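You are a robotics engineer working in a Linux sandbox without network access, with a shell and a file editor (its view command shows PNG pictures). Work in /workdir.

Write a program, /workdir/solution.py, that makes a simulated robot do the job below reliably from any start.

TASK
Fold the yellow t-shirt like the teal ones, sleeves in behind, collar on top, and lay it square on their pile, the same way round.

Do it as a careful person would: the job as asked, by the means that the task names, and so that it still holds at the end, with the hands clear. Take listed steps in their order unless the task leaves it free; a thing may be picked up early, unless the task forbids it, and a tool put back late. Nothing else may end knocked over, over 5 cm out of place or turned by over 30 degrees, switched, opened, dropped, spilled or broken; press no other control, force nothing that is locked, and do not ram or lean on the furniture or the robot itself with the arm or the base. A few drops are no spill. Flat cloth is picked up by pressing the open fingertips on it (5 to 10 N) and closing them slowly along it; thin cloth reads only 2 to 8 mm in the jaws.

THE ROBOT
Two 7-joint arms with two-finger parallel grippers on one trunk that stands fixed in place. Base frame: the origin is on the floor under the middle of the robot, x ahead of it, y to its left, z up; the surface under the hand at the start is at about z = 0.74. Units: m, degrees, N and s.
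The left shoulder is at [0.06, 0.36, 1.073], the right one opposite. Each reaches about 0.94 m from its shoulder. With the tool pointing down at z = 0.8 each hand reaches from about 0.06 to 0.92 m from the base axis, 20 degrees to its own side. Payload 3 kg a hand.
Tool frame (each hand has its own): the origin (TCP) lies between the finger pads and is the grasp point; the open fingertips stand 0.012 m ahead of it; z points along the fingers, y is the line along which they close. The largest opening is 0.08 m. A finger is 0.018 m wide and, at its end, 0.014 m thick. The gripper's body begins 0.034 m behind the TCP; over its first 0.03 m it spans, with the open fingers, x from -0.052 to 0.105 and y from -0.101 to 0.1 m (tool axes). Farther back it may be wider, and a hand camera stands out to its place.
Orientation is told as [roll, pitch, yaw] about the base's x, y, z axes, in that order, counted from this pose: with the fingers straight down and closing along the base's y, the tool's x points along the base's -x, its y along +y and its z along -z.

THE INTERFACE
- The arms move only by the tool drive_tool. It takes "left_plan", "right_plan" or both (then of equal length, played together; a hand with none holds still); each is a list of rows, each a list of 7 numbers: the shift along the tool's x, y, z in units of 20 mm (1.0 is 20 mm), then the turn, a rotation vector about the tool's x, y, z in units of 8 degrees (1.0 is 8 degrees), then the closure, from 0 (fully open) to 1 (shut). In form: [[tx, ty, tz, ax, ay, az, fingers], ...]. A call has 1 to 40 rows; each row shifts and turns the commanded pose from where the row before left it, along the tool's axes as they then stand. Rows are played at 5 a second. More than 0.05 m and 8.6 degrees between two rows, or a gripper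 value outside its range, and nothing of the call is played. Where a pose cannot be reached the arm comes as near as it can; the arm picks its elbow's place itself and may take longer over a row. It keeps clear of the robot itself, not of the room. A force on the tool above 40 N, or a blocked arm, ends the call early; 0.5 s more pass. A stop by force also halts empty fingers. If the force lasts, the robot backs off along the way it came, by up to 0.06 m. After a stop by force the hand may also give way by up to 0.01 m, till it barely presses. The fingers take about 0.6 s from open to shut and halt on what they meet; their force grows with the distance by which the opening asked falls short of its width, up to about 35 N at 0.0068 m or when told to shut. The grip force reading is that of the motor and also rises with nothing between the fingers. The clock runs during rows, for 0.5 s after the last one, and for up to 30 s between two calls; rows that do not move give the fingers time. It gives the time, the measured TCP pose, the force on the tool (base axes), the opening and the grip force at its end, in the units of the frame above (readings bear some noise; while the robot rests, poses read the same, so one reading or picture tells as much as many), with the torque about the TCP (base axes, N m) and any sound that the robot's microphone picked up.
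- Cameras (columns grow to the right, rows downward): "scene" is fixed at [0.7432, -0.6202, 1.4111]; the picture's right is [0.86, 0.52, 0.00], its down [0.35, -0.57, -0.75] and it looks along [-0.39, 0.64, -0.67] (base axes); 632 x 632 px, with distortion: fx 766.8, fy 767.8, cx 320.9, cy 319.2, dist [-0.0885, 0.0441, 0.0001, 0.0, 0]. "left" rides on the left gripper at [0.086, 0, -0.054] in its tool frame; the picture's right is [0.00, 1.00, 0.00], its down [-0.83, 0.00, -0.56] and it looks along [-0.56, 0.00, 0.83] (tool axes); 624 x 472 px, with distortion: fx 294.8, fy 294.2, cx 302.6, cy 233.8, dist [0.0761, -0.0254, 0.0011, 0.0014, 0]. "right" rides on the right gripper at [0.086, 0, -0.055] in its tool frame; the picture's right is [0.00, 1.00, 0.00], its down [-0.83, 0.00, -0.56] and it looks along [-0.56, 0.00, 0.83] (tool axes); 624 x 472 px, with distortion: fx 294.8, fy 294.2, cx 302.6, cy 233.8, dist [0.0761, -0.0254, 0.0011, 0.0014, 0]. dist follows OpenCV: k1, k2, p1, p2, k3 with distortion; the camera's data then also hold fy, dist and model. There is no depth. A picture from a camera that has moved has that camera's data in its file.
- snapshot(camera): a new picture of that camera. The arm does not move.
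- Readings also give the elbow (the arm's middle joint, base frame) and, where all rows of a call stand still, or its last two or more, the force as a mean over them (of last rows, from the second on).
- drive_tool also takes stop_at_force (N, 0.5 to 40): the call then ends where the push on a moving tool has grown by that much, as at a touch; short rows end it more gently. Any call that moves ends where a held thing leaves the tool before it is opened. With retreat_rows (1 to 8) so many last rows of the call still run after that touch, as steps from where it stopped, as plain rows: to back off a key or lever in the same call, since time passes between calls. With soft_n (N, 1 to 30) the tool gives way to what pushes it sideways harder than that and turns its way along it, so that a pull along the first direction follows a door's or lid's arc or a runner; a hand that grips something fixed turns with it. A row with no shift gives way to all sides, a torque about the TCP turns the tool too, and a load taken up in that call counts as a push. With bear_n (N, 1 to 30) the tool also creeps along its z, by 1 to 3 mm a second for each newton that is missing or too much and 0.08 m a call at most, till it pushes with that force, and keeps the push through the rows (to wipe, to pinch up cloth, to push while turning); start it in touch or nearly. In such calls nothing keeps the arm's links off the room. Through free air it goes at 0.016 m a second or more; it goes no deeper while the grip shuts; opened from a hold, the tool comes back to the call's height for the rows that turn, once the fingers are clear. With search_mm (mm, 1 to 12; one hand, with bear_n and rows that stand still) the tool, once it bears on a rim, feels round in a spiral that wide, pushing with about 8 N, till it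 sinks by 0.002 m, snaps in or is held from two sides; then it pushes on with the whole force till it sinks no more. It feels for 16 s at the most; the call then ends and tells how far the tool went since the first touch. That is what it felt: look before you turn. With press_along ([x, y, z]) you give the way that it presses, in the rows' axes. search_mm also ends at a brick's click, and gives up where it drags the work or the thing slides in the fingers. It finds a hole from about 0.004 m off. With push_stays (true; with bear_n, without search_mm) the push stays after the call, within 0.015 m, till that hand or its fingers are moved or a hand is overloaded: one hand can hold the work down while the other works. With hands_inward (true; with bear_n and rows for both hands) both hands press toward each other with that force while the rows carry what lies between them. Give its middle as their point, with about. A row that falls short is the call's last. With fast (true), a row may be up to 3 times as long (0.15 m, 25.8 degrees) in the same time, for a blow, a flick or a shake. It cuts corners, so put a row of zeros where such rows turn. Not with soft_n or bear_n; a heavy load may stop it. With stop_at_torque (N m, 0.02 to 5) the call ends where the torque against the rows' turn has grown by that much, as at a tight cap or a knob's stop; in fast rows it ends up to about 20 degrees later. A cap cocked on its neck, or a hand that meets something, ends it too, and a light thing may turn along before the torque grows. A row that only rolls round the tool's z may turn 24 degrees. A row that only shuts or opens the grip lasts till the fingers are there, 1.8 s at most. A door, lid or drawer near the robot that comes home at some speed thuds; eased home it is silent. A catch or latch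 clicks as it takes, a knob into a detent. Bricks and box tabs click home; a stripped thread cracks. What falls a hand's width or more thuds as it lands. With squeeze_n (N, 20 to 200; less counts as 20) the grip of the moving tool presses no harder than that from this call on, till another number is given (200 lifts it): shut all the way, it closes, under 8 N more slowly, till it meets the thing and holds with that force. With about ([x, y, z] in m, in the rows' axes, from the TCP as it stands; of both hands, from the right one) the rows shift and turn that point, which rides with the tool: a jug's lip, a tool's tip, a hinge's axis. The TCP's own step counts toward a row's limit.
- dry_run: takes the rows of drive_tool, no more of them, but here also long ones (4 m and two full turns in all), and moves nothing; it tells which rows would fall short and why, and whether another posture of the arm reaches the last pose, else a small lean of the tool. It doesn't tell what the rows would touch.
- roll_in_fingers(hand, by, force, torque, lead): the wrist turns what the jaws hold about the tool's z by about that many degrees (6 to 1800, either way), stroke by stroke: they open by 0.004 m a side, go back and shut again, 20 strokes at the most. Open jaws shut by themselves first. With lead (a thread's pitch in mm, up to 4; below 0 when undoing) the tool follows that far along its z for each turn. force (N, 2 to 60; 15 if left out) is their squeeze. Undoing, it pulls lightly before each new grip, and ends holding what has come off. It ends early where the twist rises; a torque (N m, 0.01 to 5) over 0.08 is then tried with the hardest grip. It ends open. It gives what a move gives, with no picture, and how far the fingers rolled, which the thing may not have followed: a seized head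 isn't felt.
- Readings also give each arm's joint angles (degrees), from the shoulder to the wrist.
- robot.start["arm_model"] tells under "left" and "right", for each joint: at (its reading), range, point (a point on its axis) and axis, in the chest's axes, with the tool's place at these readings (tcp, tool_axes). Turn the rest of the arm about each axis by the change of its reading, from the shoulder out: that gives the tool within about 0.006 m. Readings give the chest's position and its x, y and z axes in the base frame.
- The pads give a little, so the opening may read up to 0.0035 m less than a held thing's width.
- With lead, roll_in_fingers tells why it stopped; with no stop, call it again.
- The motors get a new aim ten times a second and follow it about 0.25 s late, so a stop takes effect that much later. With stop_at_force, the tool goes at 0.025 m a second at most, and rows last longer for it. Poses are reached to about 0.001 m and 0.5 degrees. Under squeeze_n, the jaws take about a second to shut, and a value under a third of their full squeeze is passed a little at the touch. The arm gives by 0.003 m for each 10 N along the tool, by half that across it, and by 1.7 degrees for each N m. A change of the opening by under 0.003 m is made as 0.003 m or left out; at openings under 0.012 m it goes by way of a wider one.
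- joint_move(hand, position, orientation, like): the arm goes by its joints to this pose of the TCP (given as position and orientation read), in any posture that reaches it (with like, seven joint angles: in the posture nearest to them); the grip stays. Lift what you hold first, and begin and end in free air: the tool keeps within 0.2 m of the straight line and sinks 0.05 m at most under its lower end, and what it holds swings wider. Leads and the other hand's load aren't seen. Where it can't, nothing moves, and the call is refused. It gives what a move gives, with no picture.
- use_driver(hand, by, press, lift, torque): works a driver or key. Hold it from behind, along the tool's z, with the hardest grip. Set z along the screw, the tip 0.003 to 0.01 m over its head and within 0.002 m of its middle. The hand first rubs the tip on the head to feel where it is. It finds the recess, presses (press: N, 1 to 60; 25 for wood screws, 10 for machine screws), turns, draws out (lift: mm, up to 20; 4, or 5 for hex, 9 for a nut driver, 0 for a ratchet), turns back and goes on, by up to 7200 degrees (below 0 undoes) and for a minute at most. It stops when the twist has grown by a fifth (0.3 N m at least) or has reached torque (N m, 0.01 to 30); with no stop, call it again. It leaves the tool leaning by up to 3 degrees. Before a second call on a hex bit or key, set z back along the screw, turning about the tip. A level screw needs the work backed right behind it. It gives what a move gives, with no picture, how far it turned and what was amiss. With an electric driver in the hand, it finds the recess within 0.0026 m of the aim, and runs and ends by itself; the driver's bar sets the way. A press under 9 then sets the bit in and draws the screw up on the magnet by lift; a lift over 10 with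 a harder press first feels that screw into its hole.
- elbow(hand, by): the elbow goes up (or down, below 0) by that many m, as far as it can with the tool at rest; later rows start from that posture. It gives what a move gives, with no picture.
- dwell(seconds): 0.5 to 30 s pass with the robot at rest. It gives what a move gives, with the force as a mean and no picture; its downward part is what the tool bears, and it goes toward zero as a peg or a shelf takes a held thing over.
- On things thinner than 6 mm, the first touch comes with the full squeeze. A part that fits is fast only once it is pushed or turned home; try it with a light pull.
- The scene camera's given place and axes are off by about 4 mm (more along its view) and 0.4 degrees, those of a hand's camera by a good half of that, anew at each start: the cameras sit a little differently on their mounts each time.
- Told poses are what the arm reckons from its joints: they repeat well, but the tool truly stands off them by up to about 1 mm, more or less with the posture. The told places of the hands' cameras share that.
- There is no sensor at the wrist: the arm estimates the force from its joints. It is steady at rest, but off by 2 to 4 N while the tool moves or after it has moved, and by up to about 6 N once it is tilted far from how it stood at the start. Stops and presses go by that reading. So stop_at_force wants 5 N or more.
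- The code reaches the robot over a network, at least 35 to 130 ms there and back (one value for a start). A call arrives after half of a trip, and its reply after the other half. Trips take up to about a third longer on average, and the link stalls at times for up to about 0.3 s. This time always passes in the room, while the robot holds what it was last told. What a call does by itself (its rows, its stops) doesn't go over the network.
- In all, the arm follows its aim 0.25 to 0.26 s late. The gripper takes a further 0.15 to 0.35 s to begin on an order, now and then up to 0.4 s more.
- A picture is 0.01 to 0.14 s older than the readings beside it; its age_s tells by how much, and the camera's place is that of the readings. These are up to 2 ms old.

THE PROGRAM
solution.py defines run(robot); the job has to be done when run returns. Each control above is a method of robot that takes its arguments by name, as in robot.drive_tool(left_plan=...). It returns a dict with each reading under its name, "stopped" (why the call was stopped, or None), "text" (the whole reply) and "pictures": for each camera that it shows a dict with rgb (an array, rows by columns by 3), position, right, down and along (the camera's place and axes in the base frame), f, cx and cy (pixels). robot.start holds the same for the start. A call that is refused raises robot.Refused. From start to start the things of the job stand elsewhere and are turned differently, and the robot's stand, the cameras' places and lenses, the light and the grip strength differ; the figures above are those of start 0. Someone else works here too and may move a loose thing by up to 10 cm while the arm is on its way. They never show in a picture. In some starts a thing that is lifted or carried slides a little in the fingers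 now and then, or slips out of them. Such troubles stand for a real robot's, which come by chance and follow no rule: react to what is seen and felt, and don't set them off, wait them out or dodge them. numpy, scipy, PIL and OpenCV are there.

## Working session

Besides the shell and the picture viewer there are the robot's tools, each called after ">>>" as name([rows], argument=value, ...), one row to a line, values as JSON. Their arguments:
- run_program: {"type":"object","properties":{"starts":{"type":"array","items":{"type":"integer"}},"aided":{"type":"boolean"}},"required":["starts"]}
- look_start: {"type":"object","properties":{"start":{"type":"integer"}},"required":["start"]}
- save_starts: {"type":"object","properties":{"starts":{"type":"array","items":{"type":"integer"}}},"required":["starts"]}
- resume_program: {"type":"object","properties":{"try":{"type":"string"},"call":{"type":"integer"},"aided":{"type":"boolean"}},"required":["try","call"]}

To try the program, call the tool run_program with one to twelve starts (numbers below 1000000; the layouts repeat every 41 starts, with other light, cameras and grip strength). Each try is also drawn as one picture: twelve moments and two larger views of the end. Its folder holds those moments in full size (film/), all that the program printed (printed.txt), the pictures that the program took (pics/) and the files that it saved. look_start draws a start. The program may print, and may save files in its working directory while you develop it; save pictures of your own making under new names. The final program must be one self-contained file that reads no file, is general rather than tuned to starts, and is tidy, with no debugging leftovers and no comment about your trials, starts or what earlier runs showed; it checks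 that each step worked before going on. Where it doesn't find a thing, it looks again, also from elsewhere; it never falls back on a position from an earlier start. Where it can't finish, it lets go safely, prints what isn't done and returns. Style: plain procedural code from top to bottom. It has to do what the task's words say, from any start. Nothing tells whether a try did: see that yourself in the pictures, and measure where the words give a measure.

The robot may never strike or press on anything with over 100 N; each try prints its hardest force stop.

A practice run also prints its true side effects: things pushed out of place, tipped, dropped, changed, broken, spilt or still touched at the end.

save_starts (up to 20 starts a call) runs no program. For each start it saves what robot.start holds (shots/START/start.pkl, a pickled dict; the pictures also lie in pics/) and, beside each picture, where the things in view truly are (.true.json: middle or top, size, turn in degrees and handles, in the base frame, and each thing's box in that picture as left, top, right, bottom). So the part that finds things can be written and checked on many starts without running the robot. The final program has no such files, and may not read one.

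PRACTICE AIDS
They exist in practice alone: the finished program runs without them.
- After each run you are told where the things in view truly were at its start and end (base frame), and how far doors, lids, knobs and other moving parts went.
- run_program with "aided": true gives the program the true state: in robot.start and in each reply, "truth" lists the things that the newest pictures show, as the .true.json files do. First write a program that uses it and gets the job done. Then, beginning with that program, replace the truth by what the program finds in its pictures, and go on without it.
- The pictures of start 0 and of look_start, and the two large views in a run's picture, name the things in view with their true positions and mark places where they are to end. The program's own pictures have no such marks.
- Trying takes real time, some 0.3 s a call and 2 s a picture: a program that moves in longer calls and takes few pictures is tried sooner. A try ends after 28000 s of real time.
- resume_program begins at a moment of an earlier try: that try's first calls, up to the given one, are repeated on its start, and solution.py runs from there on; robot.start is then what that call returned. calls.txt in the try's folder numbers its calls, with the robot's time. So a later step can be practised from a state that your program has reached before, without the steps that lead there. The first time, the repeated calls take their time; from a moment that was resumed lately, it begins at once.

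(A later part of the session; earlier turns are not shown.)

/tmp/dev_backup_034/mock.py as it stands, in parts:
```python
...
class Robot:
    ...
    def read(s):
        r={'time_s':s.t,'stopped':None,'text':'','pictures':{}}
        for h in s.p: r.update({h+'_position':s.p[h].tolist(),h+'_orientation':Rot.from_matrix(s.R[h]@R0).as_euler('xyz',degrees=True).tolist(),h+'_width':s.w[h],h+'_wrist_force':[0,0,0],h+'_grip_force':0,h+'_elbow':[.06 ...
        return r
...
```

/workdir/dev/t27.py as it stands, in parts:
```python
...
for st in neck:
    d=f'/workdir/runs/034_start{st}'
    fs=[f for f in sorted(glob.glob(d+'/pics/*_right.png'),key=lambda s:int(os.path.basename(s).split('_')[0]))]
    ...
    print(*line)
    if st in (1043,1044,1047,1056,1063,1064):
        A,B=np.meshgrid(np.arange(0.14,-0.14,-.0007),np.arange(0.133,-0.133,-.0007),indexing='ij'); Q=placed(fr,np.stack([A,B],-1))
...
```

>>> run_program(starts=[1038,1039,1040,1041,1042,1045,1046,1048,1049,1050])

```text
start 1038: the program ran to its end; ended at 577 s after 345 calls; force stops 0; side effects: none; picture: runs/035_start1038/film.png
truly, at the start (base frame, m): yellow t-shirt middle [0.548, 0.059, 0.766], its own corners (two of the hem, then the upper outer ends) [[0.565, 0.05, 0.741], [0.539, 0.112, 0.741], [0.522, 0.151, 0.745], [0.603, -0.023, 0.741]], the middle of its top edge [0.564, 0.173, 0.741], 24% lying open; folded t-shirt middle [0.541, -0.403, 0.771], turned -67.0 degrees; folded t-shirt middle [0.549, -0.396, 0.75], turned -69.0 degrees
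truly, at the end (base frame, m): yellow t-shirt middle [0.531, -0.401, 0.796], its own corners (two of the hem, then the upper outer ends) [[0.602, -0.357, 0.806], [0.633, -0.408, 0.788], [0.565, -0.368, 0.803], [0.539, -0.335, 0.803]], the middle of its top edge [0.629, -0.359, 0.786], 26% lying open; folded t-shirt middle [0.534, -0.402, 0.771], turned -68.0 degrees; folded t-shirt middle [0.546, -0.402, 0.75], turned -68.0 degrees
A step failed at 332 s: the shirt did not come to lie neatly on the pile
The t-shirt lies folded on the pile.

start 1039: the program ran to its end; ended at 440 s after 238 calls; force stops 0; side effects: none; picture: runs/035_start1039/film.png
truly, at the start (base frame, m): yellow t-shirt middle [0.565, -0.077, 0.766], its own corners (two of the hem, then the upper outer ends) [[0.582, -0.084, 0.741], [0.55, -0.026, 0.741], [0.529, 0.011, 0.745], [0.629, -0.153, 0.741]], the middle of its top edge [0.568, 0.038, 0.741], 24% lying open; folded t-shirt middle [0.652, -0.423, 0.771], turned -98.0 degrees; folded t-shirt middle [0.662, -0.427, 0.75], turned -101.0 degrees
truly, at the end (base frame, m): yellow t-shirt middle [0.66, -0.428, 0.796], its own corners (two of the hem, then the upper outer ends) [[0.755, -0.389, 0.79], [0.742, -0.493, 0.789], [0.716, -0.438, 0.789], [0.703, -0.433, 0.8]], the middle of its top edge [0.771, -0.445, 0.783], 28% lying open
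The t-shirt lies folded on the pile.

start 1040: the program ran to its end; ended at 540 s after 316 calls; force stops 0; side effects: none; picture: runs/035_start1040/film.png
truly, at the start (base frame, m): yellow t-shirt middle [0.643, -0.045, 0.766], its own corners (two of the hem, then the upper outer ends) [[0.657, -0.057, 0.741], [0.646, 0.009, 0.741], [0.639, 0.05, 0.745], [0.677, -0.137, 0.741]], the middle of its top edge [0.685, 0.063, 0.741], 24% lying open; folded t-shirt middle [0.623, -0.485, 0.771], turned -57.0 degrees; folded t-shirt middle [0.628, -0.48, 0.75], turned -60.0 degrees
truly, at the end (base frame, m): yellow t-shirt middle [0.622, -0.487, 0.795], its own corners (two of the hem, then the upper outer ends) [[0.664, -0.408, 0.796], [0.749, -0.489, 0.784], [0.65, -0.457, 0.787], [0.647, -0.43, 0.812]], the middle of its top edge [0.719, -0.431, 0.783], 29% lying open; folded t-shirt middle [0.62, -0.483, 0.771], turned -53.0 degrees; folded t-shirt middle [0.624, -0.487, 0.75], turned -55.0 degrees
A step failed at 184 s: stopped in row 12 (right hand): the held thing left the tool; the commanded pose is now the measured one
The t-shirt lies folded on the pile.

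start 1041: the program ran to its end; ended at 326 s after 186 calls; force stops 0; side effects: none; picture: runs/035_start1041/film.png
truly, at the start (base frame, m): yellow t-shirt middle [0.485, 0.008, 0.766], its own corners (two of the hem, then the upper outer ends) [[0.499, -0.006, 0.741], [0.491, 0.061, 0.741], [0.485, 0.103, 0.745], [0.516, -0.086, 0.741]], the middle of its top edge [0.531, 0.113, 0.741], 24% lying open; folded t-shirt middle [0.575, -0.344, 0.771], turned -79.0 degrees; folded t-shirt middle [0.586, -0.332, 0.75], turned -81.0 degrees
truly, at the end (base frame, m): yellow t-shirt middle [0.574, -0.349, 0.796], its own corners (two of the hem, then the upper outer ends) [[0.645, -0.299, 0.802], [0.665, -0.363, 0.786], [0.617, -0.343, 0.796], [0.634, -0.317, 0.805]], the middle of its top edge [0.683, -0.345, 0.783], 28% lying open; folded t-shirt middle [0.575, -0.344, 0.771], turned -79.0 degrees
The t-shirt lies folded on the pile.

start 1042: the program ran to its end; ended at 691 s after 397 calls; force stops 0; side effects: none; picture: runs/035_start1042/film.png
truly, at the start (base frame, m): yellow t-shirt middle [0.589, -0.126, 0.766], its own corners (two of the hem, then the upper outer ends) [[0.608, -0.125, 0.741], [0.553, -0.087, 0.741], [0.519, -0.063, 0.745], [0.68, -0.166, 0.741]], the middle of its top edge [0.542, -0.022, 0.741], 24% lying open; folded t-shirt middle [0.653, -0.575, 0.771], turned -73.0 degrees; folded t-shirt middle [0.662, -0.563, 0.75], turned -76.0 degrees
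truly, at the end (base frame, m): yellow t-shirt middle [0.656, -0.576, 0.794], its own corners (two of the hem, then the upper outer ends) [[0.707, -0.51, 0.787], [0.759, -0.605, 0.786], [0.702, -0.511, 0.795], [0.723, -0.571, 0.787]], the middle of its top edge [0.774, -0.557, 0.78], 29% lying open; folded t-shirt middle [0.655, -0.569, 0.771], turned -74.0 degrees
A step failed at 624 s: stopped in row 12 (left hand): the arm was blocked (arm near the other arm); the commanded pose is now the measured one
The t-shirt lies folded on the pile.

start 1045: the program ran to its end; ended at 516 s after 305 calls; force stops 0; side effects: none; picture: runs/035_start1045/film.png
truly, at the start (base frame, m): yellow t-shirt middle [0.536, -0.149, 0.766], its own corners (two of the hem, then the upper outer ends) [[0.55, -0.163, 0.741], [0.542, -0.096, 0.741], [0.537, -0.054, 0.745], [0.566, -0.244, 0.741]], the middle of its top edge [0.583, -0.044, 0.741], 24% lying open; folded t-shirt middle [0.574, -0.561, 0.771], turned -93.0 degrees; folded t-shirt middle [0.584, -0.561, 0.75], turned -95.0 degrees
truly, at the end (base frame, m): yellow t-shirt middle [0.573, -0.557, 0.793], its own corners (two of the hem, then the upper outer ends) [[0.667, -0.514, 0.789], [0.672, -0.597, 0.787], [0.642, -0.517, 0.795], [0.631, -0.579, 0.788]], the middle of its top edge [0.681, -0.571, 0.783], 29% lying open; folded t-shirt middle [0.575, -0.556, 0.771], turned -94.0 degrees; folded t-shirt middle [0.584, -0.561, 0.75], turned -94.0 degrees
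The t-shirt lies folded on the pile.

start 1046: the program ran to its end; ended at 252 s after 151 calls; force stops 0; side effects: none; picture: runs/035_start1046/film.png
truly, at the start (base frame, m): yellow t-shirt middle [0.69, -0.086, 0.766], its own corners (two of the hem, then the upper outer ends) [[0.709, -0.085, 0.741], [0.655, -0.045, 0.741], [0.622, -0.02, 0.745], [0.779, -0.129, 0.741]], the middle of its top edge [0.646, 0.021, 0.741], 24% lying open; folded t-shirt middle [0.648, -0.482, 0.771], turned -76.0 degrees; folded t-shirt middle [0.658, -0.47, 0.75], turned -78.0 degrees
truly, at the end (base frame, m): yellow t-shirt middle [0.644, -0.483, 0.795], its own corners (two of the hem, then the upper outer ends) [[0.713, -0.427, 0.796], [0.744, -0.543, 0.788], [0.694, -0.445, 0.803], [0.689, -0.482, 0.786]], the middle of its top edge [0.751, -0.453, 0.783], 29% lying open; folded t-shirt middle [0.649, -0.477, 0.771], turned -76.0 degrees
The t-shirt lies folded on the pile.

start 1048: the program ran to its end; ended at 769 s after 464 calls; force stops 1, the hardest at 40 N; side effects: none; picture: runs/035_start1048/film.png
truly, at the start (base frame, m): yellow t-shirt middle [0.595, -0.195, 0.766], its own corners (two of the hem, then the upper outer ends) [[0.614, -0.195, 0.741], [0.561, -0.154, 0.741], [0.527, -0.128, 0.745], [0.683, -0.239, 0.741]], the middle of its top edge [0.552, -0.088, 0.741], 24% lying open; folded t-shirt middle [0.527, -0.553, 0.771], turned -69.0 degrees; folded t-shirt middle [0.535, -0.544, 0.75], turned -71.0 degrees
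truly, at the end (base frame, m): yellow t-shirt middle [0.51, -0.547, 0.793], its own corners (two of the hem, then the upper outer ends) [[0.563, -0.444, 0.788], [0.628, -0.581, 0.795], [0.537, -0.489, 0.796], [0.572, -0.546, 0.787]], the middle of its top edge [0.613, -0.518, 0.785], 29% lying open; folded t-shirt middle [0.518, -0.549, 0.771], turned -71.0 degrees; folded t-shirt middle [0.524, -0.546, 0.75], turned -71.0 degrees
A step failed at 253 s: the shirt did not come to lie neatly on the pile
A step failed at 327 s: stopped in row 7 (right hand): the force on the tool passed its limit at 40 N (the readings are from after the stop); the commanded pose is now the measured one
The t-shirt lies folded on the pile.

start 1049: the program ran to its end; ended at 272 s after 164 calls; force stops 0; side effects: none; picture: runs/035_start1049/film.png
truly, at the start (base frame, m): yellow t-shirt middle [0.536, -0.09, 0.766], its own corners (two of the hem, then the upper outer ends) [[0.554, -0.095, 0.741], [0.514, -0.041, 0.741], [0.489, -0.008, 0.745], [0.609, -0.157, 0.741]], the middle of its top edge [0.524, 0.024, 0.741], 24% lying open; folded t-shirt middle [0.489, -0.391, 0.771], turned -105.0 degrees; folded t-shirt middle [0.498, -0.39, 0.75], turned -108.0 degrees
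truly, at the end (base frame, m): yellow t-shirt middle [0.487, -0.388, 0.794], its own corners (two of the hem, then the upper outer ends) [[0.59, -0.355, 0.79], [0.564, -0.471, 0.788], [0.552, -0.351, 0.799], [0.535, -0.424, 0.788]], the middle of its top edge [0.59, -0.424, 0.783], 29% lying open; folded t-shirt middle [0.488, -0.389, 0.771], turned -105.0 degrees; folded t-shirt middle [0.495, -0.397, 0.75], turned -106.0 degrees
A step failed at 211 s: stopped in row 11 (left hand): the arm was blocked (arm near the other arm); the commanded pose is now the measured one
The t-shirt lies folded on the pile.

start 1050: the program ran to its end; ended at 735 s after 433 calls; force stops 0; side effects: none; picture: runs/035_start1050/film.png
truly, at the start (base frame, m): yellow t-shirt middle [0.652, -0.218, 0.766], its own corners (two of the hem, then the upper outer ends) [[0.669, -0.227, 0.741], [0.643, -0.165, 0.741], [0.626, -0.127, 0.745], [0.708, -0.3, 0.741]], the middle of its top edge [0.667, -0.104, 0.741], 24% lying open
truly, at the end (base frame, m): yellow t-shirt middle [0.661, -0.578, 0.795], its own corners (two of the hem, then the upper outer ends) [[0.744, -0.553, 0.8], [0.734, -0.633, 0.789], [0.712, -0.543, 0.795], [0.718, -0.603, 0.788]], the middle of its top edge [0.77, -0.603, 0.78], 27% lying open
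A step failed at 324 s: the shirt did not come to lie neatly on the pile
The t-shirt lies folded on the pile.
```

```bash
cd /workdir && cp /tmp/solution_final.py solution.py && diff solution.py runs/035_start1038/solution.py; python3 -c "import solution; print(solution.run, solution.PATIENCE)"; grep -nE 'open\(|pickle|truth|V\[|import os' solution.py; python3 - <<'E'
import re
s=open('/workdir/dev/t27.py').read()
s=re.sub(r'^pile=.*$','pile={1038:(.534,-.402,-68),1040:(.62,-.483,-53),1041:(.575,-.344,-79),1042:(.655,-.569,-74),1045:(.575,-.556,-94),1046:(.649,-.477,-76),1048:(.518,-.549,-71),1049:(.488,-.389,-105)}',s,flags=re.M)
s=re.sub(r'^neck=.*$','neck={1038:(.629,-.359),1039:(.771,-.445),1040:(.719,-.431),1041:(.683,-.345),1042:(.774,-.557),1045:(.681,-.571),1046:(.751,-.453),1048:(.613,-.518),1049:(.59,-.424),1050:(.77,-.603)}',s,flags=re.M)
s=s.replace('034_start','035_start'); s=s[:s.index('    if st in (1043')]
open('/workdir/dev/t30.py','w').write(s)
E
python3 dev/t30.py; python3 dev/fin.py 035
```

```text
19c19
< PATIENCE = 1700      # s, after which no new attempt at folding is begun
---
> PATIENCE = 750       # s, after which no new attempt at folding is begun
<function run at 0x7f5314fcc680> 1700
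1038 fitted [212 172] beyond fitted box 7 neck off middle 5 edges vs true pile [-7 -1 -3 -4] turn -1
1039 fitted [216 179] beyond fitted box 10 neck off middle 1
1040 fitted [217 189] beyond fitted box 7 neck off middle -15 edges vs true pile [-10  10   5   2] turn 0
1041 fitted [216 186] beyond fitted box 7 neck off middle -16 edges vs true pile [-6 11 -1 -1] turn 1
1042 fitted [222 181] beyond fitted box 14 neck off middle -13 edges vs true pile [-6 13  5  1] turn 2
1045 fitted [217 183] beyond fitted box 12 neck off middle -6 edges vs true pile [-6  5  1  7] turn 2
1046 fitted [223 185] beyond fitted box 14 neck off middle -3 edges vs true pile [ 3 11 -3  4] turn 1
1048 fitted [217 191] beyond fitted box 4 neck off middle -5 edges vs true pile [ 0  1 -5  8] turn -1
1049 fitted [214 178] beyond fitted box 9 neck off middle -6 edges vs true pile [-9  4  0  2] turn 2
1050 fitted [217 176] beyond fitted box 11 neck off middle -5
1038 middle [ 0.535 -0.401] turn -69 size [220 184] out [11  7] fill 0.87
1039 middle [ 0.665 -0.431] turn -98 size [221 194] out [ 8 10] fill 0.89
1040 middle [ 0.627 -0.481] turn -53 size [223 201] out [8 9] fill 0.88
1041 middle [ 0.578 -0.351] turn -78 size [223 199] out [9 8] fill 0.87
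1042 middle [ 0.663 -0.579] turn -72 size [229 203] out [10 10] fill 0.86
1045 middle [ 0.578 -0.561] turn -92 size [223 200] out [ 9 10] fill 0.87
1046 middle [ 0.646 -0.478] turn -75 size [229 204] out [11 11] fill 0.87
1048 middle [ 0.515 -0.546] turn -72 size [225 199] out [10  8] fill 0.89
1049 middle [ 0.491 -0.395] turn -103 size [220 193] out [9 7] fill 0.89
1050 middle [ 0.665 -0.581] turn -99 size [225 194] out [10  9] fill 0.86
```

View /workdir/dev/o.png

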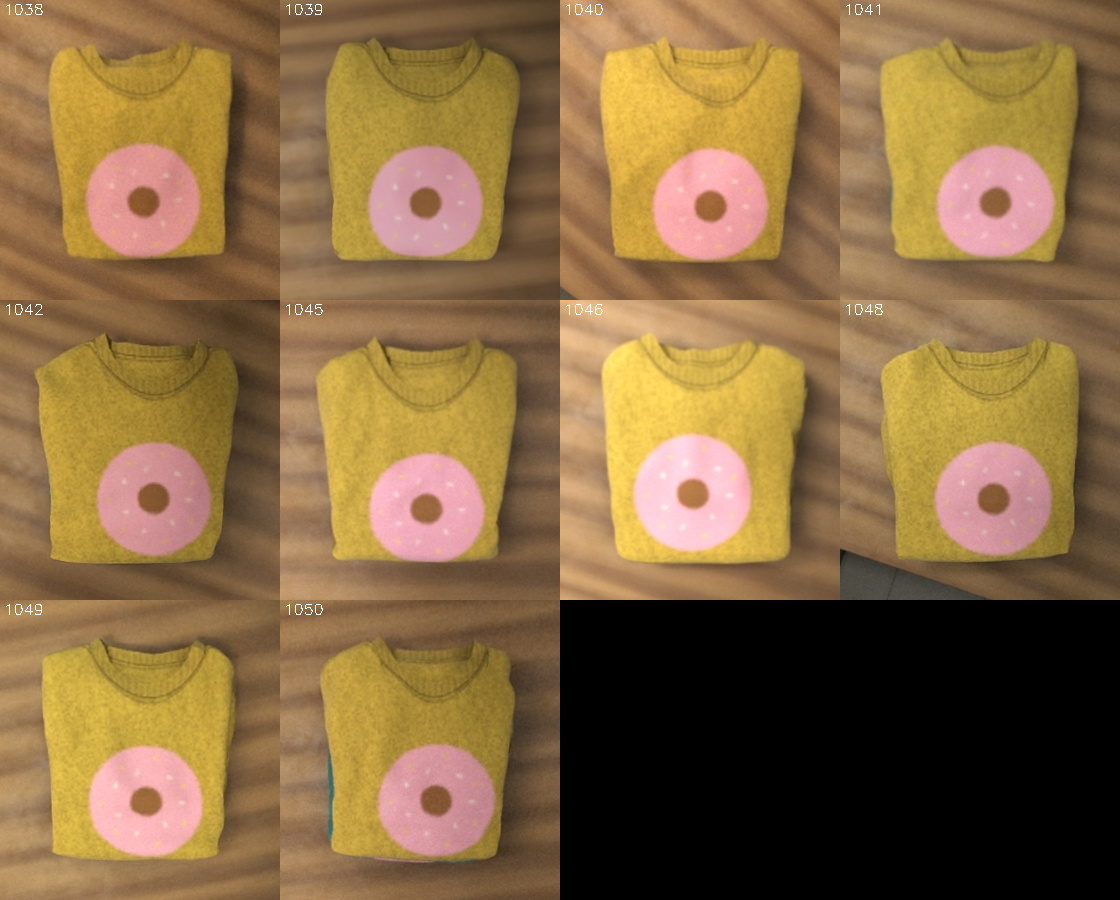

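View /workdir/runs/035_start1048/film.png

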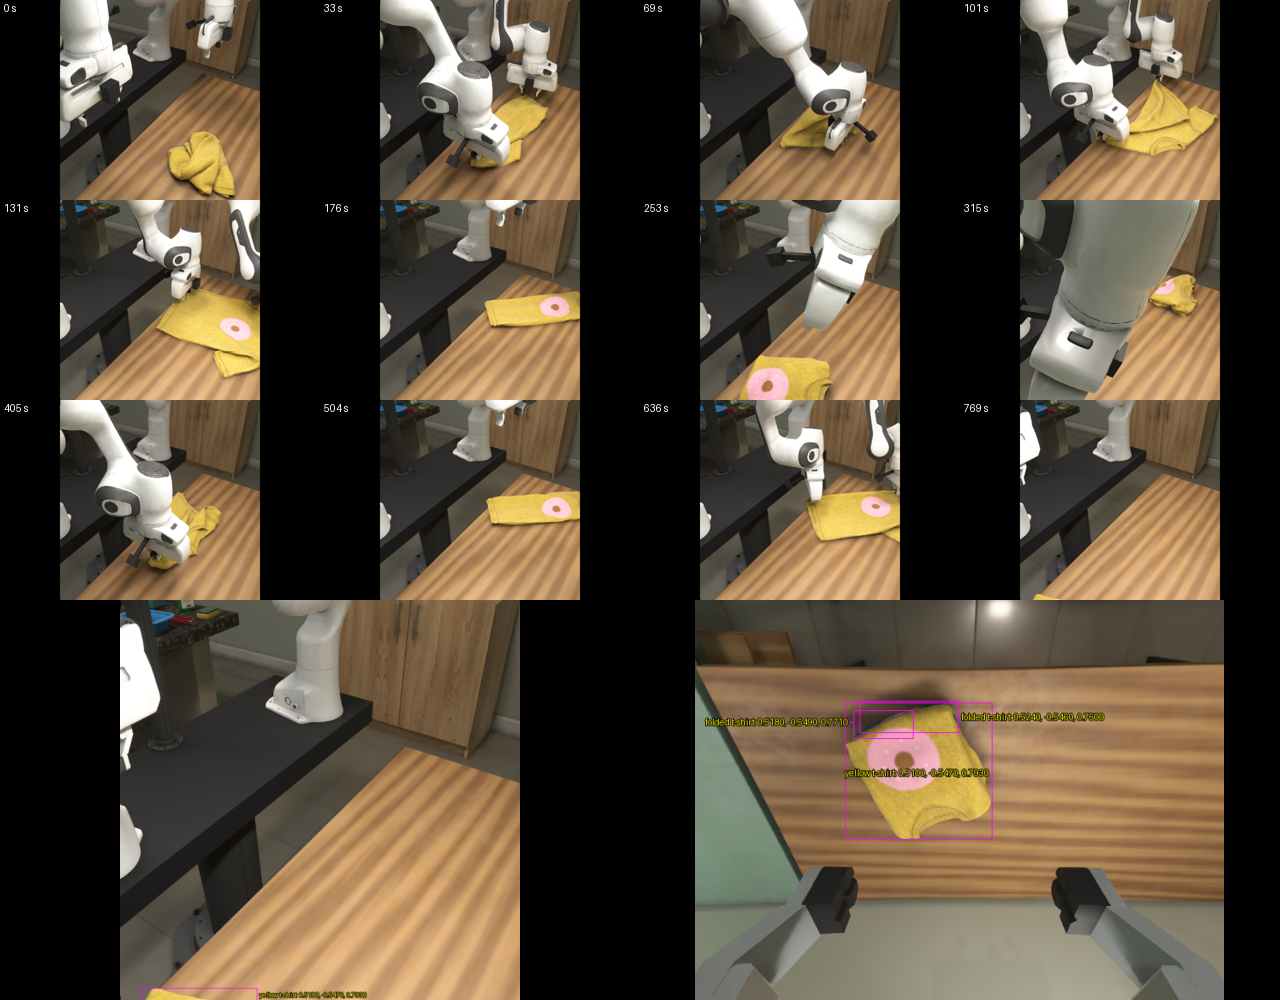

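```bash
cd /workdir && awk '$2>305 && $2<340 {printf "%s:%s:%s ", $1,$2,$4}' runs/035_start1048/calls.txt; echo; n=$(awk '$2<327 && $4=="snapshot"' runs/035_start1048/calls.txt | wc -l); python3 - $n <<'E'
import glob,os,sys,cv2,numpy as np
n=int(sys.argv[1]); fs=sorted([f for f in glob.glob('/workdir/runs/035_start1048/pics/*.png') if '/000_' not in f],key=lambda s:int(os.path.basename(s).split('_')[0]))
print(fs[n-2:n+2]); cv2.imwrite('/workdir/dev/o3.png',np.hstack([cv2.imread(f) for f in (fs[n-1],fs[n+1])]))
E
cmp solution.py /tmp/solution_final.py && echo final in place
```

```text
183:306.2:drive_tool 184:306.4:dry_run 185:310.6:drive_tool 186:310.6:dry_run 187:312.0:drive_tool 188:312.1:dry_run 189:313.8:drive_tool 190:313.9:snapshot 191:314.1:dry_run 192:315.3:drive_tool 193:315.4:snapshot 194:315.7:dry_run 195:317.6:drive_tool 196:317.7:snapshot 197:317.8:snapshot 198:318.5:dry_run 199:320.2:drive_tool 200:320.3:dry_run 201:322.7:drive_tool 202:322.8:dry_run 203:324.4:drive_tool 204:326.8:drive_tool 205:328.4:drive_tool 206:330.3:drive_tool 207:330.4:dry_run 208:333.2:drive_tool 209:333.4:snapshot 210:333.5:snapshot 211:334.5:dry_run 212:336.1:drive_tool 213:336.2:dry_run 214:338.6:drive_tool 215:338.7:dry_run 
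['/workdir/runs/035_start1048/pics/225_left.png', '/workdir/runs/035_start1048/pics/226_right.png', '/workdir/runs/035_start1048/pics/239_left.png', '/workdir/runs/035_start1048/pics/240_right.png']
final in place
```

View /workdir/dev/o3.png

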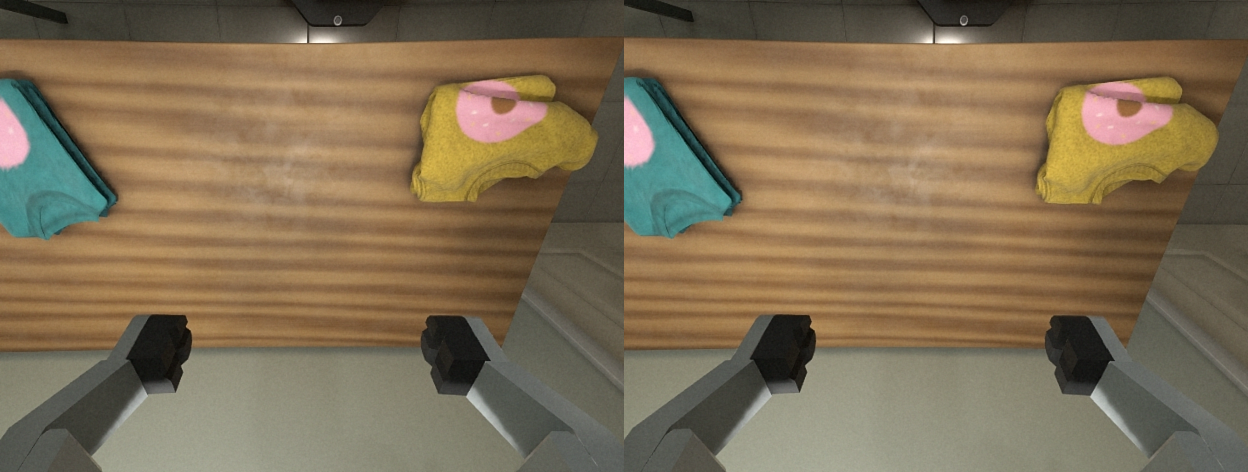

